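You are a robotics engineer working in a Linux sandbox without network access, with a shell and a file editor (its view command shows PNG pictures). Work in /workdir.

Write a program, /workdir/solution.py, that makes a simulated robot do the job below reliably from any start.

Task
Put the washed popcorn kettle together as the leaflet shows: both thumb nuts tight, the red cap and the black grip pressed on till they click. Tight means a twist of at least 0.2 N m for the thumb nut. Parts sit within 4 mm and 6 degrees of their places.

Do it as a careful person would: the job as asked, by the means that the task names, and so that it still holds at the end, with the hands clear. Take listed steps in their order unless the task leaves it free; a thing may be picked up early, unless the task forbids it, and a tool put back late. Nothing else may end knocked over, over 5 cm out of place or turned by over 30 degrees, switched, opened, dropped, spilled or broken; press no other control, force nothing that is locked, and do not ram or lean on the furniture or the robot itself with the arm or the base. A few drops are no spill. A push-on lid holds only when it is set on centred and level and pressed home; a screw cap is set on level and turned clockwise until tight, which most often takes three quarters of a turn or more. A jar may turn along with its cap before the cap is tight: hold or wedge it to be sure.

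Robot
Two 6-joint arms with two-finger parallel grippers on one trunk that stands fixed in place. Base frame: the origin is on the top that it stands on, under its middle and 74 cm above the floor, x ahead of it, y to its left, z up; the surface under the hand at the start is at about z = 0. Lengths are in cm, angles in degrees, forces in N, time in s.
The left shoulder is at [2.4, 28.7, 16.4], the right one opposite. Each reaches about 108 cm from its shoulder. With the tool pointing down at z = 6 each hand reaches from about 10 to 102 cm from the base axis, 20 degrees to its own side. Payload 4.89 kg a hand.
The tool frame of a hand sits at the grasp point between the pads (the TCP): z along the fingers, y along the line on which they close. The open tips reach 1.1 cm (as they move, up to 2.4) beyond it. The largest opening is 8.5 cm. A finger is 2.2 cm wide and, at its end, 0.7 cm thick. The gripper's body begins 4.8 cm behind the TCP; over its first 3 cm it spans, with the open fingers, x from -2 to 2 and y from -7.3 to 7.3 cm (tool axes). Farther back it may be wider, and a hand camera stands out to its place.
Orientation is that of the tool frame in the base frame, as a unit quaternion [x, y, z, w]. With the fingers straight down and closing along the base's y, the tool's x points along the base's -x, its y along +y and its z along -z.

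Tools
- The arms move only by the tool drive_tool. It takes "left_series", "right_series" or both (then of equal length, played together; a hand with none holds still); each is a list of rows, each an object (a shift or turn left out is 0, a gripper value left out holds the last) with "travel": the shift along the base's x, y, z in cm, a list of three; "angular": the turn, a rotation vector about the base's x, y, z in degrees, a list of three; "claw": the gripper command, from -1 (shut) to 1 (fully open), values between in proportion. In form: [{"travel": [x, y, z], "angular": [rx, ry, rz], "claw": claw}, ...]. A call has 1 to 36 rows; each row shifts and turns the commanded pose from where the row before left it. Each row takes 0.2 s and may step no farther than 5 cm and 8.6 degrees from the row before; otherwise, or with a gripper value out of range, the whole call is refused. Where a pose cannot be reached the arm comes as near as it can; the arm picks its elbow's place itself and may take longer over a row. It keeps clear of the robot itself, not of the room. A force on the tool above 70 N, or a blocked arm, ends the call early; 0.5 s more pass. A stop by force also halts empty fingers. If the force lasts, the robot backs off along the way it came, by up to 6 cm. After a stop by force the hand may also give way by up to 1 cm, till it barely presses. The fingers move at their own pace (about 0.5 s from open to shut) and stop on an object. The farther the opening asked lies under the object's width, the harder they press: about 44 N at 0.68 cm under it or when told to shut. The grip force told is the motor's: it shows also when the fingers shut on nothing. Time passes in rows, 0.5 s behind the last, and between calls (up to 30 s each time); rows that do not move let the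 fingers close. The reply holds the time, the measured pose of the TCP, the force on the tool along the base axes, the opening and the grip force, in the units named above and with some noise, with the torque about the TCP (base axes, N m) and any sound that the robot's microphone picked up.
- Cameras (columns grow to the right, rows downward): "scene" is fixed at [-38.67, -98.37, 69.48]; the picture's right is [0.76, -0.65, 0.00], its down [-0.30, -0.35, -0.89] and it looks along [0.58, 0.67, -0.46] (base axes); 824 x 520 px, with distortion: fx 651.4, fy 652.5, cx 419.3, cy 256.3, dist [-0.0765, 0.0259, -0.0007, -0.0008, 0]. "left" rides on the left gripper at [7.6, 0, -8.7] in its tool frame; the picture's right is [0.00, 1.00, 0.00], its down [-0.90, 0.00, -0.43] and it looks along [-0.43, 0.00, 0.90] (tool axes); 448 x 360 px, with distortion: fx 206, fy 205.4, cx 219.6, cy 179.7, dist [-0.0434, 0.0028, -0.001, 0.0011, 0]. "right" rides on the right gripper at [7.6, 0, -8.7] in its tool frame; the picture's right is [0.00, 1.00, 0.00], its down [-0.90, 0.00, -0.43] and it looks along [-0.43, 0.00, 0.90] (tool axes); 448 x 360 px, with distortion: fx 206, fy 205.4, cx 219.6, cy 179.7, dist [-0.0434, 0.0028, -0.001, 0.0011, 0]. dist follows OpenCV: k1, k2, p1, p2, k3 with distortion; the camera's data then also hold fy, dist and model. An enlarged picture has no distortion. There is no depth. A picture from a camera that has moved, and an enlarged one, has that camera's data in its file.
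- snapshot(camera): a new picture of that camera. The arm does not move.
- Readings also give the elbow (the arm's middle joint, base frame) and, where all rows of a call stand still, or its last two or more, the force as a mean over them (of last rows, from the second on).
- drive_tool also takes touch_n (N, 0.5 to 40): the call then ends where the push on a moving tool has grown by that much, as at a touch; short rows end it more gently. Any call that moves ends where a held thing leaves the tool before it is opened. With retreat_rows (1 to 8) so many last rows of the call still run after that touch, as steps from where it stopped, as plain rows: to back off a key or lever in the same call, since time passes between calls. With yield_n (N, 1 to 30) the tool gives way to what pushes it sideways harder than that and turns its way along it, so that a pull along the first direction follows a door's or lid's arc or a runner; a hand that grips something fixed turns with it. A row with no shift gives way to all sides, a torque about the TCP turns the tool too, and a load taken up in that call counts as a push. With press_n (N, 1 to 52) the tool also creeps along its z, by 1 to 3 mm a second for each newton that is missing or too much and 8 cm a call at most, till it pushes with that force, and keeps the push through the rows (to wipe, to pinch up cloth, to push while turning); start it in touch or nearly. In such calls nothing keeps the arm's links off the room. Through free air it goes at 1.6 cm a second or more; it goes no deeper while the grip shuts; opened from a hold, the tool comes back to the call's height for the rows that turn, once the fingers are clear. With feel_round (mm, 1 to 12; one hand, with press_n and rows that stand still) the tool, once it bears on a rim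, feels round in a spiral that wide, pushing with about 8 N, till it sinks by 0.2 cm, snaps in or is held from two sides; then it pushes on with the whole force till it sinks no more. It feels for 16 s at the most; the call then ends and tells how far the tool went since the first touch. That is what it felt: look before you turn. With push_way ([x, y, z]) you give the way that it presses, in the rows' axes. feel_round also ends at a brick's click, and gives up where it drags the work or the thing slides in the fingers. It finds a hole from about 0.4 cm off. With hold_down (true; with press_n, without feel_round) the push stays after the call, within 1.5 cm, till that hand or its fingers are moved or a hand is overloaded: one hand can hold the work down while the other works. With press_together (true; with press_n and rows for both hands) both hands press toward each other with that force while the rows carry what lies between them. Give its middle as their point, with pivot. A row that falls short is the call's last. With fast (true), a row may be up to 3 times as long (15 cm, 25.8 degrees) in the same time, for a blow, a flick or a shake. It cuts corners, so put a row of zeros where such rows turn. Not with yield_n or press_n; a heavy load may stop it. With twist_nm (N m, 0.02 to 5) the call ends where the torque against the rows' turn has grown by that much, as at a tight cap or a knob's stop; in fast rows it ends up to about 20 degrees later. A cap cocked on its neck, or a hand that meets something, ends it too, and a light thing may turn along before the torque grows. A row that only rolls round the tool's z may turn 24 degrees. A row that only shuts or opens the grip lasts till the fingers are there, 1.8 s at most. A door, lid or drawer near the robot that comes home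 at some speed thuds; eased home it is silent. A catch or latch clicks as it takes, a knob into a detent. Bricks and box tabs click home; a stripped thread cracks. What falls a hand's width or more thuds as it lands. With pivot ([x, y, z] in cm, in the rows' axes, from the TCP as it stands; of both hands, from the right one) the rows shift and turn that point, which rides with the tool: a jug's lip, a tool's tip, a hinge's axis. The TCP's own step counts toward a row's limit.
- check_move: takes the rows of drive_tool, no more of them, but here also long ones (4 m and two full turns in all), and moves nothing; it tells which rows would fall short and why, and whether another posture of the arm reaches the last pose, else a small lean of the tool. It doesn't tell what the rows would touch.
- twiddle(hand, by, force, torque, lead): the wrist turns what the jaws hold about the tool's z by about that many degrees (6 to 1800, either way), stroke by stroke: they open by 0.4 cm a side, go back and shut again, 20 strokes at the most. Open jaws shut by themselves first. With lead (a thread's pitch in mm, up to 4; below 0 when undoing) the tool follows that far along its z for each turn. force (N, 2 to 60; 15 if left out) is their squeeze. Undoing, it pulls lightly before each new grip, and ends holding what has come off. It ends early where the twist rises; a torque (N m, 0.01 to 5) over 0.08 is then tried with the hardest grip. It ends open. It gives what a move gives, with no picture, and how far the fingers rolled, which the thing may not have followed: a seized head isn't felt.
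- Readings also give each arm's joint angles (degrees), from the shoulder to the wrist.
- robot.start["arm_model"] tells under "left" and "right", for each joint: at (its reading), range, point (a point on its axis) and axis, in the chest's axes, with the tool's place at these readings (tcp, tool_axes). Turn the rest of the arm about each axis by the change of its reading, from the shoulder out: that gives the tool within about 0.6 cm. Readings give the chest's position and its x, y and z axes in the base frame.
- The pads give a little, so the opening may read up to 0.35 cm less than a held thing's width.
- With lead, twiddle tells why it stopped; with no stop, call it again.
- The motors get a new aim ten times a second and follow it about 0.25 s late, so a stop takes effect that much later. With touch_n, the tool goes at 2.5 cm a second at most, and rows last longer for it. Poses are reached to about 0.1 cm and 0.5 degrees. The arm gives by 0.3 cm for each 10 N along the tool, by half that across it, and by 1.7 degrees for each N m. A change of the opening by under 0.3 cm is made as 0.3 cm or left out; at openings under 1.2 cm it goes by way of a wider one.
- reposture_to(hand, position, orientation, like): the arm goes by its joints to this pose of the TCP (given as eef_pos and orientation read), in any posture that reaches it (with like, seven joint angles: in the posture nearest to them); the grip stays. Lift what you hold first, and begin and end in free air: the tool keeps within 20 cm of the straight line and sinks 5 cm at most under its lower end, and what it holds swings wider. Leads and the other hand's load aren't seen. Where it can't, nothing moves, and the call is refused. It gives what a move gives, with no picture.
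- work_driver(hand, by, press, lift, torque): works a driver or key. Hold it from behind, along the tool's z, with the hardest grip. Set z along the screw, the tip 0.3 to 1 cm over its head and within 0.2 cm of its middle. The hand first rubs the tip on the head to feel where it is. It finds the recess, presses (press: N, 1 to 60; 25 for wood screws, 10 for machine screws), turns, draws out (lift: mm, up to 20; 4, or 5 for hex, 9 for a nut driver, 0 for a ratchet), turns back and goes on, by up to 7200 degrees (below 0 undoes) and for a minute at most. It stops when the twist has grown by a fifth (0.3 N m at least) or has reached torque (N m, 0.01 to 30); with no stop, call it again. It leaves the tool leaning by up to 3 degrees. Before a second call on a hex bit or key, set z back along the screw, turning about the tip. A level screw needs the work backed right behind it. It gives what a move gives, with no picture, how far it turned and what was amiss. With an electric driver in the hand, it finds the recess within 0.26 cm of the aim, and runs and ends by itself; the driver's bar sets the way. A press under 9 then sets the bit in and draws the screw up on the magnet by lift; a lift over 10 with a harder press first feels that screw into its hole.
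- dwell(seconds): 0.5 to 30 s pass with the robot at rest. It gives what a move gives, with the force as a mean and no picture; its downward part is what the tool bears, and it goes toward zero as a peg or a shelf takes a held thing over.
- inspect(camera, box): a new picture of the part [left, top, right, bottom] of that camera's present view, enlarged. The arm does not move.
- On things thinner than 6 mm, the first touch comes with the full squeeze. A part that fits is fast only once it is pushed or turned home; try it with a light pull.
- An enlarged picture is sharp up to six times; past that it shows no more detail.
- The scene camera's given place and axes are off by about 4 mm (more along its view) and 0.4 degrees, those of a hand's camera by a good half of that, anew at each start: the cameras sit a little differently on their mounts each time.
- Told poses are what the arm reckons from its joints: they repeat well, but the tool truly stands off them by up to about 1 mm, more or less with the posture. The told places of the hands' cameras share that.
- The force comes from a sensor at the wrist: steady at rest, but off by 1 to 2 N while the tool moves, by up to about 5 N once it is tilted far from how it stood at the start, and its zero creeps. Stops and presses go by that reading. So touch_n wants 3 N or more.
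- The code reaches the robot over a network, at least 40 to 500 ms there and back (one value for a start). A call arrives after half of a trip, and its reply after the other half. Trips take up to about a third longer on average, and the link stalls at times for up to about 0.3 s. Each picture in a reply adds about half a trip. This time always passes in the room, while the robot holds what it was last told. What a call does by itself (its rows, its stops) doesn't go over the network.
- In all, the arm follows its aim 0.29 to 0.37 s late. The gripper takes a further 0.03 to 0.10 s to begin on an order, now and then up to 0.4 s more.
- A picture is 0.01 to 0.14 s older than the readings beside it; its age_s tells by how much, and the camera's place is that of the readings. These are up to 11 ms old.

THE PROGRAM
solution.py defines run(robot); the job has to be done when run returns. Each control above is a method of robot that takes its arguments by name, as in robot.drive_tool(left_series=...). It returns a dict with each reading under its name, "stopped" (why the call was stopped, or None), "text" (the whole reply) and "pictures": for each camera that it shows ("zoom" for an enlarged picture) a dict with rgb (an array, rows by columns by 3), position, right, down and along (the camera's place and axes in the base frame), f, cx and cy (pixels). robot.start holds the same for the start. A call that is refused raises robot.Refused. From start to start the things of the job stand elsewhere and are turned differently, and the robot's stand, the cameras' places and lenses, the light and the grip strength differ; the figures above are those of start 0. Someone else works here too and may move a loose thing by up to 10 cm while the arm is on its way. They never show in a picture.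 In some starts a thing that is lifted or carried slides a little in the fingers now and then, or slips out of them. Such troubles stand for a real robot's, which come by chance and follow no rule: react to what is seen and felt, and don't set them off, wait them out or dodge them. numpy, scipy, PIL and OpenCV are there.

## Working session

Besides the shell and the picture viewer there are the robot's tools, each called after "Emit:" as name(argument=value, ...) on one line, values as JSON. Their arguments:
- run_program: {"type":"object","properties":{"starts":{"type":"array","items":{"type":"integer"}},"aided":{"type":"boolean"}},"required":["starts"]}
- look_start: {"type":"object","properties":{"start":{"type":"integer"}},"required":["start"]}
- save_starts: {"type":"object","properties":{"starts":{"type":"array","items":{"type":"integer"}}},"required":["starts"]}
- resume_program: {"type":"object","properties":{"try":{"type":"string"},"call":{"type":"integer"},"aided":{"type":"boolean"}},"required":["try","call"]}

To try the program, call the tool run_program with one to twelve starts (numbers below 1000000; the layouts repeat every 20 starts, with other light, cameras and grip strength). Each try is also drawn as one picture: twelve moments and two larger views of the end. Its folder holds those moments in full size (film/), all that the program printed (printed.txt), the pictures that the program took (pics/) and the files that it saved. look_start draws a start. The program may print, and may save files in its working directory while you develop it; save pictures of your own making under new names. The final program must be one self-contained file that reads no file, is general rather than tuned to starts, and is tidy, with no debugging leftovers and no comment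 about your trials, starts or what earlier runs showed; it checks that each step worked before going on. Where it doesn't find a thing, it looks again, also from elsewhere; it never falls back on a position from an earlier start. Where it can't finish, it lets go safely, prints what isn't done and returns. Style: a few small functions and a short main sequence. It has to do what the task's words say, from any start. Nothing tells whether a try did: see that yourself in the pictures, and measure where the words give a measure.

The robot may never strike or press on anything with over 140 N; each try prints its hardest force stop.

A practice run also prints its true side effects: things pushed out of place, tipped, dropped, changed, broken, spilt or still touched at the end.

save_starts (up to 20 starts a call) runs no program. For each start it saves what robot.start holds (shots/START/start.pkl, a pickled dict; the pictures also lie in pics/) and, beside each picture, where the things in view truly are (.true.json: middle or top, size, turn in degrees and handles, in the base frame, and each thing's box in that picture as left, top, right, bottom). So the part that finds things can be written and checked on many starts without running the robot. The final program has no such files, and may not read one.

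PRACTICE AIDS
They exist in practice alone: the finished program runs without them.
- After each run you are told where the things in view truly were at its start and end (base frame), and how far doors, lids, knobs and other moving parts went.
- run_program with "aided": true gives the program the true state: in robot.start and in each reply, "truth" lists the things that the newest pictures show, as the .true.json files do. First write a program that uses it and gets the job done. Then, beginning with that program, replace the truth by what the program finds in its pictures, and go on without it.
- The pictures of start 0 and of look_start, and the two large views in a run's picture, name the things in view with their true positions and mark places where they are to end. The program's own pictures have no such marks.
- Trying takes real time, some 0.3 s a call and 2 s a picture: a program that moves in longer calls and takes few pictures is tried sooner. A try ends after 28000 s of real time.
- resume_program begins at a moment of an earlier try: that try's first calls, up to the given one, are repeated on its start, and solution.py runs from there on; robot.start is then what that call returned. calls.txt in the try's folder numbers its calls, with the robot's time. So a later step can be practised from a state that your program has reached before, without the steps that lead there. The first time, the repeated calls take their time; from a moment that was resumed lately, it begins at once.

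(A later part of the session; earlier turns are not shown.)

```bash
cd /workdir && cat src/a_base.py src/b_body.py src/c_vision.py
```

```text
from contextlib import suppress
from dataclasses import dataclass
from itertools import chain, islice, product, tee

import cv2
import numpy as np
from numpy.linalg import inv, norm
from scipy.sparse.csgraph import dijkstra
from scipy.spatial import cKDTree
from scipy.spatial.transform import Rotation

UP = np.array([0.0, 0.0, 1.0])
SIX_WAYS = np.vstack([np.eye(3), -np.eye(3)])
STILL = (np.zeros(3), np.zeros(3))


class Trouble(Exception):
    """A step did not work out."""


class NoWay(Trouble):
    """An arm can't get somewhere; it has not moved."""


# ---------------------------------------------------------------- poses (4 x 4, cm and degrees)

def pose(place=(0, 0, 0), turn=(0, 0, 0)):
    result = np.eye(4)
    result[:3, :3] = Rotation.from_rotvec(turn, degrees=True).as_matrix()
    result[:3, 3] = place
    return result


def flat(x=0.0, y=0.0, z=0.0, yaw=0.0):
    return pose((x, y, z), (0, 0, yaw))


def pointing(place, yaw=0.0, tilt=0.0):
    """A tool pose with the fingers down; a positive tilt raises the camera's side of the hand."""
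    return flat(*place, yaw) @ pose(turn=(0, 180 + tilt, 0))


def shifted(frame, shift):
    return pose(shift) @ frame


def raised(frame, height):
    return flat(z=height) @ frame


def backed(tool, distance):
    return tool @ flat(z=-distance)


def apply(frame, points):
    return np.asarray(points, float) @ frame[:3, :3].T + frame[:3, 3]


def yaw_of(frame):
    return np.degrees(np.arctan2(frame[1, 0], frame[0, 0]))


def tilt_of(frame):
    return np.degrees(np.arccos(np.clip(frame[2, 2], -1, 1)))


def wrap(angle, period=360):
    return (angle + period / 2) % period - period / 2


def step_between(a, b):
    """The shift and the turn, along the base's axes, that take pose a to pose b."""
    return b[:3, 3] - a[:3, 3], Rotation.from_matrix(b[:3, :3] @ a[:3, :3].T).as_rotvec(degrees=True)


def stepped(frame, shift, turn):
    """The pose after a shift and a turn about its own origin, both along the base's axes."""
    return pose(frame[:3, 3] + shift, turn) @ pose(-frame[:3, 3]) @ frame


def apart(a, b):
    return norm(a[:2, 3] - b[:2, 3])


# ---------------------------------------------------------------- the right arm's build (the left is its mirror image)

SHOULDER = np.array([6.0, -42.0, 16.4])
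UPPER_ARM, FOREARM, OFFSET, WRIST, HAND = 42.5, 39.25, 13.4, 10.0, 24.2
JOINT_RANGE = np.array([[-165, -90, 8, -62, 12, -171], [165, 107, 161, 269, 166, 171]])
JOINT_STEP = np.array([1.5, 1.5, 2, 3, 3, 4])       # turns that move the hand by about equal amounts
FULL_OPENING = 8.52


def dot(a, b):
    return (a * b).sum(-1, keepdims=True)


def joints_for(tools):
    """The joint angles for each tool pose; NaN where it is out of reach."""
    x, z, wrist = tools[:, :3, 0], tools[:, :3, 2], tools[:, :3, 3] - HAND * tools[:, :3, 2] - SHOULDER
    with np.errstate(invalid="ignore"):
        pan = np.arctan2(wrist[:, 1:2], wrist[:, :1]) - np.arcsin(OFFSET / norm(wrist[:, :2], axis=1, keepdims=True))
        ahead = np.hstack([np.cos(pan), np.sin(pan), 0 * pan])
        dip = np.arctan2(-dot(z, ahead), -z[:, 2:])
        link = np.cos(dip) * ahead - np.sin(dip) * UP
        out, high = dot(wrist - WRIST * link, ahead), (wrist - WRIST * link)[:, 2:]
        elbow = np.arccos((out ** 2 + high ** 2 - UPPER_ARM ** 2 - FOREARM ** 2) / (2 * UPPER_ARM * FOREARM))
        lift = np.arctan2(out, high) - np.arctan2(FOREARM * np.sin(elbow), UPPER_ARM + FOREARM * np.cos(elbow))
        swing, roll = np.arccos(dot(z, np.cross(UP, ahead))), np.arctan2(-dot(x, np.cross(z, link)), -dot(x, link))
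        middle = JOINT_RANGE.mean(0)
        joints = wrap(np.degrees(np.hstack([pan, lift, elbow, lift + elbow - dip, swing, roll])) - middle) + middle
        joints[~((joints > JOINT_RANGE[0]) & (joints < JOINT_RANGE[1])).all(1)] = np.nan
    return joints


def linkage(joints):
    """For each posture: the tool's pose, and the arm as balls (x, y, z, radius): upper arm, forearm and wrist."""
    pan, lift, elbow, bend, swing, roll = np.radians(joints).T[..., None]
    ahead = np.hstack([np.cos(pan), np.sin(pan), 0 * pan])
    side, dip = np.cross(UP, ahead), lift + elbow - bend
    a = SHOULDER + 0 * ahead
    b = a + UPPER_ARM * (np.sin(lift) * ahead + np.cos(lift) * UP)
    c = b + FOREARM * (np.sin(lift + elbow) * ahead + np.cos(lift + elbow) * UP)
    link = np.cos(dip) * ahead - np.sin(dip) * UP
    d = c + OFFSET * side + WRIST * link
    z = np.cos(swing) * side - np.sin(swing) * (np.sin(dip) * ahead + np.cos(dip) * UP)
    x = -np.cos(roll) * link - np.sin(roll) * np.cross(z, link)
    tools = np.tile(np.eye(4), (len(joints), 1, 1))
    tools[:, :3] = np.stack([x, np.cross(z, x), z, d + HAND * z], -1)
    links = [[(a - 16 * UP, a - 14 * UP, 7.5, 2), (a - 10 * UP, a + 2 * UP, 6, 4), (a + 8 * side, a + 15.8 * side, 6, 3),
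              (a + 13.8 * side, b + 13.8 * side, 5, 10)],
             [(b + 2.7 * side, b + 14.7 * side, 5.5, 3), (b + 0.7 * side, c + 0.7 * side, 4, 9)],
             [(c, c + 12.7 * side, 4.2, 4), (d - 6 * link, d + link, 4.2, 3), (d - 2 * z, d + 7 * z, 4.2, 3)]]
    balls = [np.concatenate([np.insert(np.linspace(p, q, n, axis=1), 3, radius, axis=2) for p, q, radius, n in group], 1)
             for group in links]
    return tools, balls


def fingertip(opening):
    """How far the fingertips reach beyond the tool point."""
    return np.sqrt(5.75 ** 2 - (opening / 2 - 0.56) ** 2) - 3.3


def hand_balls(opening):
    """The hand as balls in the tool's frame, each with the free space that it should keep."""
    half, tip = opening / 2, fingertip(opening)
    finger = [(x, half + out, tip - back, radius, 0.3) for x in (-0.6, 0.6)
              for out, back, radius in ((0.4, 0.45, 0.5), (0.45, 1.4, 0.55), (0.6, 2.4, 0.7))]
    finger += [(0, half + 1.0, tip - 3.7, 1.4, 0.5), (0, half + 1.9, tip - 5.2, 1.5, 0.8), (0, half / 2 + 3.6, -7.5, 1.8, 1)]
    body = [(0, 0, -9, 4, 1.5), (0, 0, -13, 4, 1.5), (8.3, 0, -9.9, 2, 1.5), (5.5, 0, -11.5, 1.8, 1.5), (-4.1, 0, -10.2, 2.6, 1.5)]
    return np.vstack([finger, np.multiply(finger, (1, -1, 1, 1, 1)), body])


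def gap_between(balls, others):
    """For each ball of each posture: the distance to the nearest of the other balls."""
    return (norm(balls[:, :, None, :3] - others[:, None, :, :3], axis=-1) - others[:, None, :, 3]).min(2) - balls[..., 3]


def finger_blocks(opening):
    """The corners of the blocks that the fingers fill, in the tool's frame."""
    half, tip = opening / 2, fingertip(opening)
    spans = [((-1.2, 1.2), (half - 0.08, half + 0.95), (tip - 4, tip - 0.15)),
             ((-1.45, 1.45), (half + 0.5, half + 1.7), (tip - 6, tip - 2.2)),
             ((-2.05, 2.05), (half + 0.1, half + 3.3), (-7.5, tip - 4.2)), ((-2.1, 2.1), (0, 4), (-7.5, -4.7))]
    return [np.array([(x, side * y, z) for x in xs for y in ys for z in zs]) for xs, ys, zs in spans for side in (1, -1)]




# ---------------------------------------------------------------- pictures

WOOD, GREY, BRASS, RED = range(4)


def ramp(value, zero, one):
    return np.clip((value - zero) / (one - zero), 0, 1)


def chroma_of(rgb):
    """For each pixel: how warm its colour is (red over blue), and how much it leans to green."""
    r, g, b = np.log(cv2.GaussianBlur(rgb.astype(np.float32), (0, 0), 0.6) + 4).transpose(2, 0, 1)
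    return np.dstack([r - b, 2 * g - r - b])


def wood_in(rgb):
    """The chroma of the warmer part of a picture of the table."""
    chroma = chroma_of(rgb[:len(rgb) // 2]).reshape(-1, 2)
    return np.median(chroma[chroma[:, 0] > np.percentile(chroma[:, 0], 95) - 0.25], 0)


def tints_of(chroma):
    """From the chroma less the table's: how much each pixel looks like wood, a colourless thing, brass and red plastic."""
    warmth, green = chroma[..., 0], chroma[..., 1]
    brass, red = ramp(green, 0.1, 0.24) * ramp(warmth, -0.6, -0.4), ramp(green, -0.2, -0.4)
    grey = ramp(warmth, -0.22, -0.45) * (1 - brass - red)
    return np.dstack([1 - grey - brass - red, grey, brass, red]).astype(np.float32)


def sample(image, uv):
    count = uv.size // 2
    table = np.zeros((count // 256 + 1, 256, 2), np.float32)
    table.reshape(-1, 2)[:count] = np.clip(uv.reshape(-1, 2), -9, 9999)
    values = cv2.remap(image, table, None, cv2.INTER_LINEAR).reshape(-1, *image.shape[2:])
    return values[:count].reshape(uv.shape[:-1] + image.shape[2:])


def told_pose(camera):
    return np.vstack([np.column_stack([camera[key] for key in ("right", "down", "along", "position")]), (0, 0, 0, 1)])


class Picture:
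    """A picture with its camera's pose, its edges and tints, and the part of it that nothing hides."""

    def __init__(self, data, camera, wood):
        self.data, self.pose = data, camera
        smooth = cv2.GaussianBlur(data["rgb"].astype(np.float32), (0, 0), 1.0)
        gx, gy = (cv2.Sobel(smooth, cv2.CV_32F, dx, 1 - dx, scale=1 / 8) for dx in (1, 0))
        gx, gy = (np.dstack([g.mean(2), 1.5 * (g[..., 0] - g[..., 2]), g[..., 0] - g[..., 1]]) for g in (gx, gy))
        edges = np.dstack([(gx * gx - gy * gy).sum(2), 2 * (gx * gy).sum(2), (gx * gx + gy * gy).sum(2)])
        self.edges = edges / max(np.median(edges[..., 2]), 0.2)     # in units of the grain
        self.chroma = chroma_of(data["rgb"]) - wood
        self.tints = tints_of(self.chroma)
        self.clear = np.ones(smooth.shape[:2], np.float32)

    def hide(self, points):
        """Leave out what lies behind the hull of these points."""
        uv = self.project(points)
        uv = uv[np.abs(uv).max(1) < 2e4]
        if len(uv) > 2:
            cv2.fillConvexPoly(self.clear, cv2.convexHull(uv.astype(np.int32)), 0)

    def project(self, points, nudge=np.eye(4)):
        local = apply(inv(self.pose @ nudge), points)
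        x, y = (local[..., i] / np.maximum(local[..., 2], 1e-3) for i in (0, 1))
        data = self.data
        if "dist" in data:
            k1, k2, p1, p2, k3 = data["dist"]
            r = np.minimum(x * x + y * y, 4)
            x, y = x * k + 2 * p1 * x * y + p2 * (r + 2 * x * x), y * k + p1 * (r + 2 * y * y) + 2 * p2 * x * y
        return np.stack([data["cx"] + data["f"] * x, data["cy"] + data.get("fy", data["f"]) * y], -1)

    def tint_at(self, tint, points, unseen):
        uv = self.project(points)
        shown = sample(self.clear, uv)
        return sample(self.tints, uv)[..., tint] * shown + unseen * (1 - shown)

    def pixels_per_cm(self, point):
        return self.data["f"] / max(apply(inv(self.pose), point)[2], 1.0)


# ---------------------------------------------------------------- outlines (lists of short strokes) and fitting them

def ring(radius, z, at=(0, 0), span=(0, 360)):
    angle = np.radians(np.linspace(*span, int(np.clip(radius * 40, 36, 90)), endpoint=False))
    out = np.column_stack([np.cos(angle), np.sin(angle), 0 * angle])
    points = np.array([*at, z]) + radius * out
    return np.stack([points, points + 0.01 * np.cross(UP, out)], 1)


def line(start, end, spacing=0.15):
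    start, way = np.array(start, float), np.subtract(end, start)
    points = start + np.linspace(0.08, 0.92, int(np.clip(norm(way) / spacing, 4, 40)))[:, None] * way
    return np.stack([points, points + 0.01 * way / norm(way)], 1)


def loop(corners, spacing=0.15):
    return np.vstack([line(a, b, spacing) for a, b in zip(corners, np.roll(corners, 1, 0))])


def turned(eye, profile, at=(0, 0)):
    """The outline, seen from the eye, of a round thing whose profile (radius, height) runs out, up and back in."""
    profile, sight = np.array(profile, float), eye[:2] - at
    faces = np.diff(profile, axis=0)[:, ::-1] * (1, -1)
    faces /= norm(faces, axis=1, keepdims=True)
    strokes = [np.zeros((0, 2, 3))]
    for i, (radius, z) in enumerate(profile):
        beside = faces[max(i - 1, 0):i + 1]
        sharp = beside[0] @ beside[1] < 0.85 if len(beside) == 2 else beside[0, 0] == 0
        if radius and sharp:
            rim = ring(radius, z, at)
            across = (rim[:, 0, :2] - at) @ sight / radius - radius
            strokes.append(rim[(beside[:, :1] * across + beside[:, 1:] * (eye[2] - z) > 0.1 * norm(eye - (*at, z))).any(0)])
    for (out, up), low, high in zip(faces, profile, profile[1:]):
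        graze = (low[0] - up / max(out, 1e-6) * (eye[2] - low[1])) / max(norm(sight), 1e-6)
        if abs(graze) < 0.95 and high[1] - low[1] > 0.3 and norm(sight) > 0.15 * abs(eye[2] - high[1]):
            for angle in np.arctan2(sight[1], sight[0]) + np.arccos(graze) * np.array([1, -1]):
                strokes.append(line(*[(at[0] + r * np.cos(angle), at[1] + r * np.sin(angle), z) for r, z in (low, high)]))
    return np.vstack(strokes)


class Trace:
    """The strokes of an outline that one picture shows, with their normals in the picture."""

    def __init__(self, picture, outline, frame):
        strokes = np.vstack(outline(apply(inv(frame), picture.pose[:3, 3])))
        uv = picture.project(apply(frame, strokes))
        shown = sample(picture.clear, uv[:, 0]) > 0.99
        along = uv[shown, 1] - uv[shown, 0]
        self.picture, self.points, self.uv, self.share = picture, strokes[shown, 0], uv[shown, 0], shown.mean()
        self.normal = along[:, ::-1] * [1, -1] / np.maximum(norm(along, axis=1, keepdims=True), 1e-9)
        self.scale = picture.pixels_per_cm(apply(frame, self.points.mean(0))) if shown.any() else 1.0

    def offset(self, frame, nudge=np.eye(4)):
        return ((self.picture.project(apply(frame, self.points), nudge) - self.uv) * self.normal).sum(1)

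    def across(self, edges, uv):
        """How much more the colour changes across each stroke than along it, at that stroke's row of pixels."""
        edges, (nx, ny) = sample(edges, uv), self.normal.T[..., None]
        return np.maximum((nx * nx - ny * ny) * edges[..., 0] + 2 * nx * ny * edges[..., 1], 0)

    def nearest_edges(self, blur):
        """For each stroke: how far along its normal (pixels) the picture has an edge, and how surely."""
        steps = np.arange(-np.ceil(3 * blur) - 1, np.ceil(3 * blur) + 2)
        strength = np.sqrt(self.across(self.picture.edges, self.uv[:, None] + steps[:, None] * self.normal[:, None]))
        before, here, after = strength[:, :-2], strength[:, 1:-1], strength[:, 2:]
        peak = (here > before) & (here >= after)
        where = steps[1:-1] + peak * 0.5 * (after - before) / np.maximum(2 * here - before - after, 1e-6)
        weight = peak * here ** 4 / (here ** 4 + 36) * np.exp(-0.5 * (where / blur) ** 2)
        return (weight ** 2 * where).sum(1) / ((weight ** 2).sum(1) + 1e-9), weight.max(1)


def slide(outline, picture, frames, reach, step, axes=((1, 0, 0), (0, 1, 0))):
    """Of these poses, each shifted within reach along two axes, the one that lays the outline best on the edges."""
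    marks = np.arange(-reach, reach + step / 2, step)
    shifts = np.stack(np.meshgrid(marks, marks), -1).reshape(-1, 2) @ np.array(axes, float)
    traces = [Trace(picture, outline, frame) for frame in frames]
    edges = cv2.GaussianBlur(picture.edges / (picture.edges[..., 2:] + 8), (0, 0), max(0.35 * step * traces[0].scale, 0.3))
    support = np.array([trace.across(edges, picture.project(apply(frame, trace.points)[:, None] + shifts)).sum(0)
                        / (len(trace.points) + 20) for frame, trace in zip(frames, traces)])
    frame, shift = np.unravel_index(support.argmax(), support.shape)
    return shifted(frames[frame], shifts[shift])


def lens_change(values):
    """A camera's correction: three shifts, three turns and a change of focal length in per cent."""
    return pose(values[:3], values[3:6]) @ np.diag([1, 1, 1 + values[6] / 100, 1])


def fit(outline, pictures, frame, play, blurs=(0.12, 0.06, 0.025), camera_play=np.zeros(7)):
    """Move a pose, within its play (three shifts, three turns), till its outline lies on the pictures' edges.

    With camera_play the pictures' camera is corrected too. Returns the pose and the share of the outline found.
    """
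    play = np.concatenate([play, camera_play]).astype(float)
    free = np.flatnonzero(play)
    moved, found = np.zeros(13), 0.0
    for blur in np.repeat(blurs, 3):
        traces = [trace for trace in (Trace(picture, outline, frame) for picture in pictures) if len(trace.points) > 3]
        if not traces:
            return frame, 0.0
        matrix, target, sure = np.diag(play[free] ** -2), -moved[free] * play[free] ** -2, []
        nudges = [(stepped(frame, p[:3], p[3:6]), lens_change(p[6:])) for p in np.eye(13)[free] * 0.01]
        for trace in traces:
            width = max(blur * trace.scale, 1.2)
            where, weight = trace.nearest_edges(width)
            slope = np.column_stack([trace.offset(*nudged) / 0.01 for nudged in nudges])
            matrix += (slope.T * weight) @ slope / (2 * width) ** 2
            target += (slope.T * weight) @ where / (2 * width) ** 2
            sure.append(weight)
        step = np.zeros(13)
        step[free] = np.linalg.solve(matrix, target)
        moved += step
        frame = stepped(frame, step[:3], step[3:6])
        for picture in pictures:
            picture.pose = picture.pose @ lens_change(step[6:])
        found = np.mean(np.concatenate(sure) > 0.3)
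    return frame, found
```

```bash
cd /workdir && cat src/d_parts.py src/e_finding.py
```

```text
# ---------------------------------------------------------------- the parts (frames: on the axis, at the foot, z up)

def drum(radius, low, high, at=(0, 0)):
    """Points on an upright cylinder's wall."""
    return np.vstack([ring(radius, z, at)[::1 if radius > 3 else 3, 0] for z in np.linspace(low, high, int(high - low) + 2)])


def block(low, high, step=0.8):
    return np.stack(np.meshgrid(*[np.linspace(a, b, int((b - a) / step) + 2) for a, b in zip(low, high)]), -1).reshape(-1, 3)


def oblong(x, y, z):
    return [(x, y, z), (x, -y, z), (-x, -y, z), (-x, y, z)]


def post(eye, radius, top, length, at=(0, 0)):
    return np.vstack([ring(radius - 0.11, top, at), turned(eye, [(radius, top - length), (radius, top - 0.15)], at)])


def within_wall(strokes, eye, radius, rim):
    """Those strokes in a vessel that the eye sees over its rim."""
    points = strokes[:, 0]
    return strokes[norm((points + (eye - points) * ((rim - points[:, 2:]) / (eye[2] - points[:, 2:])))[:, :2], axis=1) < radius]


def shell_marks(eye):
    """The rings on the shell's floor and its three posts."""
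    floor = np.vstack([ring(radius + side, 2.21) for radius in (2.35, 4.35, 6.35) for side in (-0.125, 0.125)])
    return [within_wall(floor, eye, 8.1, 7), post(eye, 0.4, PEG_TOP, 1.8, PEG), *[post(eye, 0.3, STUD_TOP, 2.5, at) for at in STUDS]]


def shell_outline(eye):
    ears = [line((x, 8.5 * side, 9), (x, 11.4 * side, 9), 0.07) for x in (-1.2, 1.2) for side in (1, -1)]
    return [*shell_marks(eye), *ears, *[line((-8.8, y, 6.5), (-14, y, 6.5), 0.07) for y in (-1.1, 1.1)]]


def leaflet_outline(eye):
    return [apply(BOARD, strokes) for strokes in (line((0, -21, 0), (0, 21, 0)), *[line((0, y, 0), (0, y, 18)) for y in (-21, 21)])]


def pot_outline(eye):
    return [ring(8.0, 8.2), ring(7.7, 8.2), within_wall(post(eye, 0.4, 2.6, 1.8), eye, 7.6, 8.2)]


def stirrer_outline(eye):
    frames = [pose((0, 0, 0.33), (0, 0, yaw)) @ pose(turn=(0, 90, 0)) for yaw in (0, 90, 180, 270)]
    end = line((0, -0.12, 6.86), (0, 0.12, 6.86), 0.015)
    rods = np.vstack([apply(frame, [*turned(apply(inv(frame), eye), [(0.17, 1.2), (0.17, 6.86)]), *end]) for frame in frames])
    sights = np.linspace(rods[:, 0], eye, 60)
    behind_shaft = ((norm(sights[..., :2], axis=2) < 0.5) & (sights[..., 2] < 12.5)).any(0)
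    return [turned(eye, [(0.4, 3.6), (0.4, 9.7)]), turned(eye, [(0.9, 0.7), (0.9, 3.0), (0.4, 3.2)]), rods[~behind_shaft]]


def shaft_outline(eye):
    """The square top of the stirrer's shaft."""
    corners = np.array(oblong(0.28, 0.28, 12.45))
    seen = [corner for corner in corners if (corner[:2] * (eye - corner)[:2] > 0).any()]
    return [loop(corners, 0.04), loop(oblong(0.16, 0.16, 12.6), 0.04), *[line(corner, corner - 1.1 * UP) for corner in seen]]


def bar_outline(eye):
    return [loop(oblong(1.5, 11.8, 0.5)), ring(0.47, 0.5), *[ring(0.36, 0.5, at) for at in STUDS]]


def lid_outline(eye):
    return [ring(8.2, 0.85, span=(-77, 78)), *[line((x, -7.9, 1.45), (x, 7.9, 1.45)) for x in (1.62, 1.84)],
            turned(eye, [(1.0, 1.6), (1.08, 2.65), (0.8, 3), (0, 3)], KNOB)]


def gear_outline(eye):
    face, mouth = (0.92, 1.6) if eye[2] > 0.46 else (0, 0)
    teeth = [apply(flat(yaw=15 * tooth + yaw), (radius, 0, face))
             for tooth in range(24) for radius, yaw in ((2.24, 0), (2.61, 3.5), (2.61, 11.5))]
    hub = [turned(eye, [(1.1, 0.92), (1.1, 1.6), (0, 1.6)])] if face else []
    return [loop(teeth, 1)[::2], *hub, loop(oblong(0.3, 0.3, mouth), 0.03)]


def nut_outline(eye):
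    boss = [turned(eye, [(0.34, 0), (0.6, 0), (0.6, 0.6)])] if eye[2] < 0.6 else []
    return [turned(eye, [(0, 0.6), (1.275, 0.6), (1.275, 1.5), (0.34, 1.5)]), *boss]


def lathed(*profile):
    return lambda eye: [turned(eye, profile)]


def grasps(width, low, tilts=range(-45, 46, 15), yaws=range(0, 360, 15), at=(0, 0), depth=0.0, reach=0.8):
    """Tool poses in a part's frame, with the pads on either side of an upright axis and down to the height low.

    With a depth the fingertips go that far past the axis; else a tilted pad's low corner is brought nearer to it by reach.
    """
    result = []
    for tilt in tilts:
        lean = np.sin(np.radians(tilt))
        aside = 0 if depth else reach * lean
        height = low + (depth * np.cos(np.radians(tilt)) if depth else (1.1 - abs(aside)) * abs(lean))
        result += [pointing((*at, height), yaw, tilt) @ flat(aside, 0, depth - fingertip(width)) for yaw in yaws]
    return np.array(result)


def all_round(width, low, height, tilts=range(-45, 61, 15)):
    """Grasps of a small round part from above and from below, with those by which it can be laid on its side and stood up."""
    slanted = grasps(width, 0.12, [tilt for tilt in tilts if abs(tilt) == 45], reach=min(width - 1.8, 0.8))
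    upper = np.vstack([grasps(width, low, tilts), slanted])
    return np.vstack([upper, lying(height, 180) @ upper, grasps(width, 1.25, (90, -90), depth=min(width / 2 - 0.3, 1.2))])


def lying(height, angle=90):
    return pose((0, 0, height), (0, -angle, 0))


@dataclass(eq=False)
class Kind:
    name: str
    outline: object                 # its strokes as seen from an eye, in its own frame
    pieces: list                    # points on its surface, for each convex piece of it
    level: float = 0.0              # the height at which its shape shows from above
    period: int = 0                 # it looks the same after this turn (0: it is round)
    width: float = 0.0              # between the pads
    grasps: np.ndarray = None
    tint: int = GREY
    rests: tuple = (np.eye(4),)     # the ways in which it can lie on a level top, from the usual one to the worst
    sway: float = 180.0             # how far it may be turned from facing the robot
    sure: float = 0.5               # the share of its outline that a close look must find
    shown: float = 0.5              # the share of its outline that a look should have in view

    def __post_init__(self):
        self.cloud = np.vstack(self.pieces)
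        self.size = np.ptp(self.cloud, axis=0).max()


@dataclass(eq=False)
class Thing:
    kind: Kind
    pose: np.ndarray = None         # None while it is not found
    home: np.ndarray = None         # where it last lay on the table


STUDS, STUD_TOP, PEG, PEG_TOP, KNOB = ((0, 10.4), (0, -10.4)), 12.32, (-13.0, 0), 9.03, (4.8, 0)
NUT_HOME = 11.1                     # the height of the crossbar's top
STAND = np.vstack([drum(4.5, 0, 8), block((-12, -2.8, 8.5), (7, 2.8, 10.5)), apply(pose((0, 0, 10), (0, -13, 0)), drum(3.2, 0, 88)[::7])])
BOARD = pose((-9.65, 0, 0), (0, 25, 0))
SHELL = Kind("shell", shell_outline,
             [drum(8.8, 0, 7), block((-14.3, -1.2, 5.7), (-8.5, 1.2, 6.5)), drum(0.4, 6.5, PEG_TOP, PEG),
              *[block((-1.2, y - 1.7, 6.5), (1.2, y + 1.7, 9)) for y in (-10, 10)], *[drum(0.3, 9, STUD_TOP, at) for at in STUDS]], 7, 360)
LEAFLET = Kind("leaflet", leaflet_outline, [apply(BOARD, block((0, -21, 0), (0, 21, 29.2), 1.2))], 0, 360, sway=30, shown=1)
REST = Kind("wooden rest", None, [block((-0.5, -7, 0), (0.5, 7, 1)), *[block((-3.5, y - 0.5, 0), (3.5, y + 0.5, 1.4)) for y in (-7, 7)]])
STUD = Kind("stud", lambda eye: [post(eye, 0.3, STUD_TOP, 1.1)], [drum(0.3, 11.2, STUD_TOP)], sure=0.7)
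HANDLE_PEG = Kind("peg", lambda eye: [post(eye, 0.4, PEG_TOP, 1.8)], [drum(0.4, 7.2, PEG_TOP)], sure=0.7)
SHAFT = Kind("shaft", shaft_outline, [drum(0.4, 11.5, 12.6)], period=90, sure=0.7)
POT = Kind("inner pot", pot_outline, [drum(8, 0, 8.2)], 8.2, 0, 0.3,
           np.vstack([flat(yaw=yaw) @ grasps(0.3, 6, (0,), (90, -90), (7.85, 0), 1) for yaw in range(0, 360, 15)]))
STIRRER = Kind("stirrer", stirrer_outline,
               [drum(0.4, 0, 12.5)[::5], *[block((-x, -y, 0.3), (x, y, 0.3), 0.4) for x, y in ((6.8, 0), (0, 6.8))]],
               0.3, 90, 0.8, grasps(0.8, 7.6, depth=1.2))
SPACER = Kind("spacer", lathed((0.35, 0), (0.9, 0), (0.9, 1.57), (0.35, 1.57)), [drum(0.9, 0, 1.6)],
              1, 0, 1.8, all_round(1.8, 0.25, 1.6), GREY, (np.eye(4), lying(0.9)))
BAR = Kind("crossbar", bar_outline, [block((-1.5, -11.8, 0), (1.5, 11.8, 0.5))], 0.5, 180, 3.0,
           np.vstack([grasps(3, -0.5, (-20, 0, 20), (90, -90), depth=0.75),
                      *[grasps(3, 0.1, (-20, 0, 20), (90, -90), (0, y)) for y in (0, 5, -5)]]),
           GREY, (flat(z=1.4), np.eye(4)))
NUT = Kind("thumb nut", nut_outline, [drum(0.6, 0, 0), drum(1.28, 0.6, 1.5)], 1, 0, 2.6, all_round(2.6, 0.4, 1.5),
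           BRASS, (np.eye(4), lying(0.4, 41.6), lying(1.28), lying(1.5, 180)))
LID = Kind("half lid", lid_outline,
           [np.vstack([ring(8.2, 0.7, span=(-78, 80))[::2, 0], block((1.7, -7.9, 0.6), (1.7, 7.9, 1.4))]), drum(1.1, 1, 3, KNOB)],
           0.9, 360, 2.15, grasps(2.15, 1.5, at=KNOB))
BUSH = Kind("shaft bush", lathed((0.46, 0), (0.89, 0), (0.89, 1.36), (0.46, 1.36)), [drum(0.9, 0, 1.4)],
            0.7, 0, 1.8, all_round(1.8, 0.25, 1.4), BRASS, (np.eye(4), lying(0.9)))
GEAR = Kind("drive gear", gear_outline, [drum(2.6, 0, 0.9), drum(1.1, 1, 1.6)], 0.7, 90, 5.1,
            all_round(5.1, 0.1, 0.92, range(-15, 61, 15)), GREY, (np.eye(4), lying(2.6), lying(1.6, 180)))
GRIP = Kind("black grip", lathed((0.45, 0), (1.06, 0), (1.09, 2.35), (1.38, 5), (1.28, 6.6), (0.78, 7), (0, 7)), [drum(1.3, 0, 7)],
            4, 0, 2.75, grasps(2.75, 4.7, (*range(-90, -15, 15), *range(90, 140, 15)), (-15, 0, 15, 165, 180, 195), depth=0.45),
            GREY, (lying(1.08, 86.4), flat(yaw=180) @ lying(1.08, 86.4)))
CAP = Kind("red cap", lathed((0.4, 0), (1, 0), (1, 1.51), (0.8, 1.7), (0, 1.7)), [drum(1, 0, 1.7)],
           0.9, 0, 2.0, all_round(2, 0.3, 1.7), RED, (np.eye(4), lying(1), lying(1.7, 180)))


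# ---------------------------------------------------------------- finding things in a picture

TABLE = ((-6, -76), (76, 66))       # the part of the top that is searched


def middle_of(kind, frame):
    points = apply(frame, kind.cloud)
    return (points.min(0) + points.max(0)) / 2


def lowest(kind, frame):
    return apply(frame, kind.cloud)[:, 2].min()


def centred(kind, rest):
    return shifted(rest, -middle_of(kind, rest) * (1, 1, 0))


def turns_freely(kind, frame):
    """Whether a turn about the vertical leaves the thing as it is."""
    return not kind.period and abs(frame[2, 2]) > 0.99


def grid(area, step):
    return np.stack(np.meshgrid(*[np.arange(*span, step) for span in np.transpose(area)], 0, indexing="ij"), -1)[:, :, 0]


def stencil(shape, whole, step):
    """A filter that gives the mean within a level shape, less the mean on the free table just round it."""
    size, band = int(np.abs(whole).max() / step) + 7, 1.4 / step
    within = np.zeros((2 * size + 1, 2 * size + 1), np.float32)
    shrink = 1 - np.minimum(0.3 / np.maximum(norm(shape, axis=1, keepdims=True), 0.1), 1)
    for share in (1, 0.8, 0.6, 0.4):
        within[tuple(np.round(shape * shrink * share / step + size).astype(int).T)] = 1
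    hulls = [cv2.convexHull(np.round(points[:, ::-1] / step + size).astype(np.int32)) for points in (shape, whole)]
    near, away = [cv2.distanceTransform(cv2.fillConvexPoly(np.ones(within.shape, np.uint8), hull, 0), cv2.DIST_L2, 5) for hull in hulls]
    around = (away > 0.4 * band) & (near <= band)
    return within / within.sum() - around / around.sum(dtype=np.float32)


def guesses(kind, picture):
    """Spots on the table (level poses) where the picture has the kind's tint in its shape, best first."""
    rest = centred(kind, kind.rests[0])
    points, level = apply(rest, kind.cloud), apply(rest, (0, 0, kind.level))[2]
    size = norm(points[:, :2], axis=1).max()
    step = np.clip(size / 25, 0.25, 0.7)
    places = grid(TABLE, step)
    tinted = picture.tint_at(kind.tint, places + level * UP, 0.4)
    sway = 0.5 if turns_freely(kind, rest) else min(kind.sway, (kind.period or 360) / 2)
    yaws = np.arange(-sway, sway, np.clip(np.degrees(2.5 * step / size), 5, 20))
    shapes = [apply(flat(yaw=yaw), points)[:, :2] for yaw in yaws]
    scores = np.array([cv2.filter2D(tinted, -1, stencil(shape[np.abs(points[:, 2] - level) < 2.2], shape, step)) for shape in shapes])
    yaws, scores = yaws[scores.argmax(0)], scores.max(0)
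    while scores.max() > 0.5:
        spot = np.unravel_index(scores.argmax(), scores.shape)
        yield flat(*places[spot], yaws[spot])
        scores[norm(places - places[spot], axis=2) < size + 0.5] = 0


def refine(kind, picture, frame, reach, sway):
    """Fit a resting thing's pose within this reach and sway; also tells what share of its outline is seen."""
    middle = middle_of(kind, frame)
    size = norm(apply(frame, kind.cloud)[:, :2] - middle[:2], axis=1).max()
    step = max(1.5 / picture.pixels_per_cm(middle), reach / 14)
    turn = 1e-6 if turns_freely(kind, frame) else 12 if size > 3 else min(sway, (kind.period or 360) / 2)
    turns = np.arange(0, turn, min(np.degrees(2 * step / size), 3 if kind.period else 8))
    starts = [flat(*middle, yaw) @ pose(-middle) @ frame for yaw in np.unique([turns, -turns])]
    rough = slide(kind.outline, picture, starts, reach, step)
    frame, found = fit(kind.outline, [picture], rough, (0.3, 0.3, 0, 0, 0, 6), np.geomspace(min(step, size / 10), 0.025, 3))
    return frame, found * min(Trace(picture, kind.outline, frame).share / kind.shown, 1)


def identify(kind, picture, spot, reach, expected=()):
    """In which of its ways a thing lies at about this spot: its pose, and the share of its outline that is seen."""
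    fits = [refine(kind, picture, frame, reach, 45) for frame in expected]
    if len(kind.rests) > len(fits):
        fits += [refine(kind, picture, spot @ centred(kind, rest), reach, 180) for rest in kind.rests]
    evidence = [(found - 0.5) * len(Trace(picture, kind.outline, frame).points) for frame, found in fits]
    return fits[np.argmax([1.2 * evidence[0], *evidence[1:]])]


def table_edge(picture):
    """How far the table's warm colour reaches to the left."""
    places = grid(((10, 35), (50, 80)), 0.5)
    warmth = np.median(sample(picture.chroma, picture.project(places))[..., 0], 0)
    return places[0, np.gradient(warmth).argmin(), 1]
```

```bash
cd /workdir && cat src/f_arm.py src/g_looking.py
```

```text
# ---------------------------------------------------------------- free space

class Space:
    """The free space of an arm at some opening, with a load (points in the tool's frame) and its partner at some pose."""

    def __init__(self, arm, opening, partner_tool, ignore=(), load=()):
        self.arm, room, partner = arm, arm.room, arm.partner
        things = [thing for thing in room.things if thing.pose is not None and thing is not arm.part and thing not in ignore]
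        self.obstacles = cKDTree(np.vstack([STAND] + [apply(thing.pose, thing.kind.cloud) for thing in things]))
        self.partner = np.concatenate(partner.balls(partner.joints([partner_tool]), hand_balls(FULL_OPENING)), 1)
        self.hand = np.vstack([hand_balls(opening), *[(*point, 0.1, 3.5) for point in load]])

    def gaps(self, joints):
        """For each posture the free space round each ball of the arm, and how much of it each ball should have."""
        upper, fore, wrist, hand = self.arm.balls(joints, self.hand)
        balls = np.concatenate([upper[:, 6:], fore, wrist, hand], 1)
        x, y, z, radius = balls.transpose(2, 0, 1)
        nearest = self.obstacles.query(balls[..., :3], distance_upper_bound=10)[0]
        free = np.min([nearest, z + 0.4, self.arm.room.wall - y, np.maximum(TABLE[1][0] - x, z - 25)], 0) - radius
        outer, own = wrist.shape[1] + len(self.hand), len(self.hand)
        need = np.concatenate([np.full(free.shape[1] - own, 2.5), self.hand[:, 4]])
        upper[:, :2, 3] -= 1.5      # the robot keeps its distance from itself, but less from an arm's own foot
        inner = gap_between(balls, self.partner)
        inner[:, -outer:] = np.minimum(inner[:, -outer:], gap_between(balls[:, -outer:], upper))
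        inner[:, -own:] = np.minimum(inner[:, -own:], gap_between(hand, fore) + 1.5)
        return np.minimum(free, need + (inner - 5.2) * np.where(inner > 5.2, 1, need / 4)), need


def strain(arm, stages, opening, ignore=()):
    """For each of a set of tool poses, given at several stages: a cost of crowding and awkwardness; inf if it won't do."""
    joints = np.array([arm.joints(tools) for tools in stages])
    space, cost = Space(arm, opening, arm.partner.park, ignore), np.full(joints.shape[1], np.inf)
    fine = np.isfinite(joints).all((0, 2))
    crowding = np.max([1 - np.divide(*space.gaps(stage[fine])).min(1) for stage in joints], 0).clip(0)
    off_middle = np.abs(joints[0, fine] - JOINT_RANGE.mean(0)) / np.ptp(JOINT_RANGE, axis=0) * 2
    cost[fine] = np.where(crowding < 0.85, crowding, np.inf) + 0.1 * (off_middle ** 4).sum(1) + 0.004 * np.abs(joints[0, fine, 0])
    return cost + lean(stages[0])


def lean(tools):
    return 0.4 * np.arccos(np.clip(-tools[:, 2, 2], -1, 1)) ** 2


def leg(a, b):
    """Postures on the straight line from a to b, close enough together to be checked."""
    return np.linspace(a, b, int(np.abs((b - a) / JOINT_STEP).max()) + 2)


def ways(arm, goal, caution):
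    """Ways to the goal as lists of tool poses, shortest first; only near their ends may they be as tight as those are."""
    cloud = arm.part.kind.cloud if arm.part else ()
    space = Space(arm, arm.opening, arm.partner.tool, load=apply(arm.hold, cloud[::len(cloud) // 50 + 1]) if arm.part else ())
    ends = np.array([arm.aim, goal])
    beside = [shifted(end, apply(flat(yaw=yaw), (by, 0, by))) for end in ends for yaw in range(0, 360, 60) for by in (5, 12)]
    stops = arm.joints([*ends, arm.park, *[lift(end, by) for end in ends for lift in (raised, backed) for by in (4, 8, 14, 22)], *beside])
    if np.isnan(stops[:2]).any():
        return
    at_ends, need = space.gaps(stops[:2])

    def is_free(joints):
        tools = arm.tools(joints)
        away = norm(tools[:, None, :3, 3] - ends[:, :3, 3], axis=2, keepdims=True)
        allowed = np.minimum((at_ends - 0.2 + 0.1 * caution * away).min(1), caution * np.maximum(need, 2))
        return (space.gaps(joints)[0] >= allowed).all(1) & (tools[:, 2, 3] > ends[:, 2, 3].min() - 4)

    stops, random = stops[np.isfinite(stops).all(1)], np.random.default_rng()
    mixes = np.einsum("ijk,ijl->ik", random.choice(stops, (400, 2)), random.dirichlet((0.5, 0.5), 400)[..., None])
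    stops = np.vstack([stops, np.clip(mixes + random.normal(0, 9 * JOINT_STEP, (400, 6)), *(JOINT_RANGE + [[5], [-5]]))])
    stops = np.vstack([stops[:2], stops[2:][is_free(stops[2:])]])
    lengths, checked = norm((stops[:, None] - stops) / JOINT_STEP, axis=2) + 5, set()
    while len(checked) < 500:
        total, before = dijkstra(lengths, indices=1, return_predecessors=True)
        if np.isinf(total[0]):
            return
        legs = [(0, before[0])]
        while legs[-1][1] != 1:
            legs.append((legs[-1][1], before[legs[-1][1]]))
        for i, j in sorted(set(legs) - checked):
            checked.add((i, j))
            if not is_free(leg(stops[i], stops[j])).all():
                lengths[i, j] = lengths[j, i] = np.inf
                break
        else:
            yield [*arm.tools(np.vstack([leg(stops[i], stops[j])[::-2][::-1] for i, j in legs])[:-1]), goal]
            lengths[tuple(np.transpose(legs)[::-1])] += 100


# ---------------------------------------------------------------- an arm

PARKS = {"right": pointing((38, -62, 46)), "left": pointing((42, 36, 46), -20)}


class Arm:
    """One arm with its readings, its load and its camera."""

    def __init__(self, room, side):
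        self.room, self.side, self.park = room, side, PARKS[side]
        self.mirror = np.diag([1, -1 if side == "left" else 1, 1, 1])
        self.bias = np.eye(4)       # correction of the arm's told poses
        self.mount = np.eye(4)      # correction of its camera's place in the hand
        self.wood = np.zeros(2)     # the table's chroma in its last wide picture
        self.part = None            # the thing in the hand
        self.hold = None            # its pose in the tool's frame
        self.seen = None            # the same, as the camera alone would have it
        self.read(room.robot.start)
        self.aim, self.lens = self.tool, room.robot.start["pictures"][side]
        self.lens_mount = inv(self.tool) @ told_pose(self.lens)

    @property
    def partner(self):
        return next(arm for arm in self.room.arms if arm is not self)

    @property
    def parked(self):
        return norm(step_between(self.tool, self.park)[0]) < 2

    def joints(self, tools):
        return joints_for(self.mirror @ np.array(tools) @ self.mirror)

    def tools(self, joints):
        return self.mirror @ linkage(joints)[0] @ self.mirror

    def balls(self, joints, hand):
        """Upper arm, forearm, wrist and hand as balls in the base frame."""
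        tools, links = linkage(joints)
        tools = self.mirror @ tools @ self.mirror
        places = hand[:, :3] @ tools[:, :3, :3].transpose(0, 2, 1) + tools[:, None, :3, 3]
        return [link @ self.mirror for link in links] + [np.insert(places, 3, hand[:, 3], axis=2)]

    def read(self, reply):
        place, turn = reply[f"{self.side}_eef_pos"], Rotation.from_quat(reply[f"{self.side}_orientation"])
        self.tool, self.opening = self.bias @ pose(place, turn.as_rotvec(degrees=True)), reply[f"{self.side}_width"]
        self.room.heard += reply.get("heard") or ""
        return reply["stopped"]

    def series(self, steps):
        return {f"{self.side}_series": [{"travel": list(map(float, shift)), "angular": list(map(float, turn))} for shift, turn in steps]}

    def drive(self, steps, **options):
        """Play rows, each a shift and a turn; tells why they were stopped, if they were."""
        return self.read(self.room.robot.drive_tool(**self.series(steps), **options))

    def move(self, *stops, pace=4.5, **options):
        """Go in straight lines through these tool poses, at so many cm a row; tells whether it got there."""
        steps = []
        for a, b in zip((self.aim,) + stops, stops):
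            shift, turn = step_between(a, b)
            count = int(np.ceil(max(norm(shift) / pace, norm(turn) / 8.4, 0.01)))
            steps += [(shift / count, turn / count)] * count
        stopped = any(self.drive(steps[first:first + 36], **options) for first in range(0, len(steps), 36))
        arrived = not stopped and norm(step_between(self.tool, stops[-1])[0]) < 1.5
        self.aim = stops[-1] if arrived else self.tool
        return arrived

    def settle(self, goal):
        """Go to a near pose and take out what the arm is still off by."""
        self.move(goal, goal, pace=1.5)
        for _ in range(3):
            shift, turn = step_between(self.tool, goal)
            if norm(shift) > 1 or (norm(shift) < 0.05 and norm(turn) < 0.6):
                break
            self.drive([(shift, turn * (0.6 < norm(turn) < 5)), STILL])

    def can_reach(self, *stops):
        rows = self.series(map(step_between, (self.aim,) + stops, stops))
        return "every row is in reach" in self.room.robot.check_move(**rows)["text"]

    def travel(self, goal, *then):
        """Go to the goal clear of everything, and only if the arm could go on from there through the further poses."""
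        if goal is not self.park and not self.partner.parked:
            self.partner.travel(self.partner.park)
        for way in chain(islice(ways(self, goal, 1), 3), islice(ways(self, goal, 0.5), 1)):
            if self.can_reach(*way[:-1:len(way) // 28 + 1], goal, *then):
                if not self.move(*way):
                    raise Trouble(f"the {self.side} arm was stopped on its way")
                return
        raise NoWay(f"the {self.side} arm has no free way")

    def jaws(self, opening):
        claw = float(np.clip(2 * opening / FULL_OPENING - 1, -1, 1))
        self.read(self.room.robot.drive_tool(**{f"{self.side}_series": [{"claw": claw}]}))

    def in_view(self, points):
        """Where the camera has these points (pixels, without distortion) and how far off."""
        seen = apply(inv(self.tool @ self.lens_mount @ self.mount), points)
        return self.lens["f"] * seen[:, :2] / np.maximum(seen[:, 2:], 1) + (self.lens["cx"], self.lens["cy"]), seen[:, 2]

    def picture(self, around=None):
        """A picture from the hand's camera: the whole view, or enlarged round these points."""
        if around is None:
            data = self.room.robot.snapshot(camera=self.side)["pictures"][self.side]
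            self.wood = wood_in(data["rgb"])
        else:
            uv, size = self.in_view(around)[0], np.array(self.lens["rgb"].shape[1::-1])
            half = size / 2 * np.clip(1.1 * (np.ptp(uv, axis=0) / size).max(), 1 / 6, 1)
            middle = np.clip((uv.min(0) + uv.max(0)) / 2, half, size - half)
            box = [int(round(edge)) for edge in (*(middle - half), *(middle + half))]
            data = self.room.robot.inspect(camera=self.side, box=box)["pictures"]["zoom"]
        picture = Picture(data, self.bias @ told_pose(data) @ self.mount, self.wood)
        for corners in finger_blocks(self.opening):
            picture.hide(apply(self.tool, corners))
        return picture


class Room:
    """The robot and what it knows of its table."""

    def __init__(self, robot):
        self.robot, self.things, self.heard = robot, [], ""
        self.wall = 57.0            # as near as it can be to the left arm, till it is seen
        self.arms = [Arm(self, side) for side in ("right", "left")]

    def expect(self, *kinds):
        self.things += [Thing(kind) for kind in kinds]
        return self.things[-len(kinds):]


# ---------------------------------------------------------------- going to things and looking at them

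HOVER = 7.0                         # how far a hand stays back to look before it goes in
OVERVIEWS = [("right", pointing((56, -42, 40), 0, 25)), ("right", pointing((42, -16, 36), 0, 25)),
             ("left", pointing((56, 14, 36), 0, 25)), ("left", pointing((44, 36, 38), 0, 25)),
             ("left", pointing((38, 28, 24), 0, 50)), ("right", pointing((38, -28, 24), 0, 50)),
             ("left", pointing((42, 16, 36), 0, 25)), ("left", pointing((30, 0, 26), 0, 45)),
             ("right", pointing((36, -8, 26), 25, 50)), ("right", pointing((40, -48, 28), 0, 35)),
             ("right", pointing((30, -66, 28), -30, 50)), ("right", pointing((50, -20, 32), 90, 25))]


def choices(room, tools, opening, ignore=(), extra=0, usable=lambda arm, tool: True):
    """Arms with one of these tool poses that they are free to go into and out of; best first, and no two alike."""
    stages = [tools, backed(tools, HOVER / 2), backed(tools, HOVER), raised(tools, 2)]
    costs = np.array([strain(arm, stages, opening, ignore) + extra + 0.1 * arm.parked for arm in room.arms])
    while np.isfinite(costs).any():
        side, index = np.unravel_index(costs.argmin(), costs.shape)
        costs[side, index] = np.inf
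        if usable(room.arms[side], tools[index]):
            turns = Rotation.from_matrix(tools[:, :3, :3] @ tools[index, :3, :3].T).magnitude()
            costs[side] += np.where(turns > np.radians(28), 0.1, np.inf)
            yield room.arms[side], tools[index]


def visits(options, opening):
    """Go to hover before each of these options (an arm, a tool pose, ...) that there is a way to; first those with leeway."""
    for leeway, these in zip((0.7, 0), tee(islice(options, 12))):
        for option in these:
            arm, tool = option[:2]
            with suppress(NoWay):
                if abs(arm.opening - opening) > 0.3:
                    arm.jaws(opening)
                arm.travel(backed(tool, HOVER), *[shifted(tool, leeway * way) for way in SIX_WAYS])
                yield option


def approach(options, opening):
    for visit in visits(options, opening):
        return visit
    raise Trouble("no hand gets to it")


def widened(frame, points, margin):
    return np.vstack([apply(frame, points) + margin * way for way in SIX_WAYS])


def on_table(thing):
    return lowest(thing.kind, thing.pose) < 1.8


def look_closely(arm, thing):
    """Correct a resting thing's pose from an enlarged picture; tells whether it was there."""
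    kind, picture = thing.kind, arm.picture(widened(thing.pose, thing.kind.cloud, 1))
    if on_table(thing):
        frame, found = identify(kind, picture, flat(*middle_of(kind, thing.pose)[:2], 0, yaw_of(thing.pose)), 0.8, [thing.pose])
    else:
        frame, found = refine(kind, picture, thing.pose, 0.8, 45)
    if found > kind.sure:
        thing.pose = frame
    return found > kind.sure


def sight(room, thing):
    """Look closely at a thing: from where a hand is if that will do, else from further sides."""
    middle = middle_of(thing.kind, thing.pose)
    for arm in room.arms:
        (uv,), (depth,) = arm.in_view([middle])
        if 8 < depth < 28 and (np.abs(uv - (220, 130)) < (150, 100)).all() and look_closely(arm, thing):
            return True
    top = apply(thing.pose, thing.kind.cloud)[:, 2].max()
    tools = np.array([pointing((*middle[:2], top + 4), yaw, 10) for yaw in range(0, 360, 30)])
    return any(look_closely(arm, thing) for arm, _ in islice(visits(choices(room, tools, 6), 6), 3))


def unclaimed(room, picture):
    """The picture without the robot's feet and the things that are known already."""
    for radius, at in ((4.5, (0, 0)), (7, SHOULDER[:2]), (7, SHOULDER[:2] * (1, -1))):
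        picture.hide(drum(radius, 0, 12, at))
    for thing in room.things:
        for piece in thing.kind.pieces if thing.pose is not None and thing.kind.outline else ():
            picture.hide(widened(thing.pose, piece, 0.2))
    return picture


def spot(arm, picture, thing):
    """Seek a thing in a wide picture, and make sure of it and of how it lies in an enlarged one."""
    kind = thing.kind
    for guess in islice(guesses(kind, unclaimed(arm.room, picture)), 3):
        enlarged = unclaimed(arm.room, arm.picture(widened(guess @ centred(kind, kind.rests[0]), kind.cloud, 2)))
        frame, found = identify(kind, enlarged, guess, max(1.2, np.ptp(kind.cloud) / 6.5))
        if found > 0.65:
            thing.pose = thing.home = frame
            return


def find(room, things, views=OVERVIEWS):
    """Look over the table from one view after another till all these things are found."""
    for side, tool in views:
        with suppress(NoWay):
            arm = next(arm for arm in room.arms if arm.side == side)
            arm.jaws(FULL_OPENING)
            arm.travel(tool)
            picture = arm.picture()
            for thing in things:
                if thing.pose is None:
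                    spot(arm, picture, thing)
        if all(thing.pose is not None for thing in things):
            return
    raise Trouble("not found: " + ", ".join(thing.kind.name for thing in things if thing.pose is None))


def calibrate(arm, shell):
    """Correct a hand's camera from views all round the empty shell; gives the shell's pose as this arm has it."""
    spots = [drum(6.6, 2, 2)] + [block((-1.5,) * 3, (1.5,) * 3, 9) + at for at in ((*STUDS[0], 11.5), (*STUDS[1], 11.5), (*PEG, 8))]
    pictures = []
    for yaw in (0, 90, -90, 180):
        with suppress(NoWay):
            arm.travel(pointing((*shell.pose[:2, 3], 17), yaw))
            pictures += [arm.picture(apply(shell.pose, points)) for points in spots]
    if len(pictures) < 3 * len(spots):
        raise Trouble(f"the {arm.side} arm can't go round the shell")
    before = pictures[0].pose
    frame, found = fit(shell_marks, pictures, shell.pose, (0.5, 0.5, 0.05, 0, 0, 1), (0.25, 0.12, 0.06, 0.03, 0.015),
                       camera_play=(0.3, 0.3, 0.3, 0.4, 0.4, 0.4, 0.5))
    if found < 0.83:
        raise Trouble("the shell is not where it was seen")
    arm.mount = arm.mount @ inv(before) @ pictures[0].pose
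    return frame


def agree_on(room, shell):
    """Find the shell anew from straight above, and bring both hands' cameras to agree on it."""
    right, left = room.arms
    for yaw in (0, 60, -60):
        overhead, shell.pose = ("right", pointing((*shell.pose[:2, 3], 36), yaw, 25)), None
        find(room, [shell], [overhead, *OVERVIEWS])
        with suppress(Trouble):
            by_left = calibrate(left, shell)
            shell.pose = calibrate(right, shell)
            left.bias = shell.pose @ inv(by_left)
            left.tool, left.aim = left.bias @ left.tool, left.bias @ left.aim
            return
    raise Trouble("the hands' cameras do not agree on the shell")


def survey(room, shell, leaflet, bar):
    """Find the wall, the shell, and then all other things."""
    for arm in room.arms:
        arm.move(raised(arm.aim, max(42 - arm.aim[2, 3], 0)))
    for arm in room.arms:
        arm.travel(arm.park)
    room.wall = table_edge(room.arms[1].picture()) + 4.5
    find(room, [shell, leaflet])
    agree_on(room, shell)
    find(room, room.things)
    room.things.append(Thing(REST, flat(*bar.pose[:2, 3], 0, yaw_of(bar.pose))))
```

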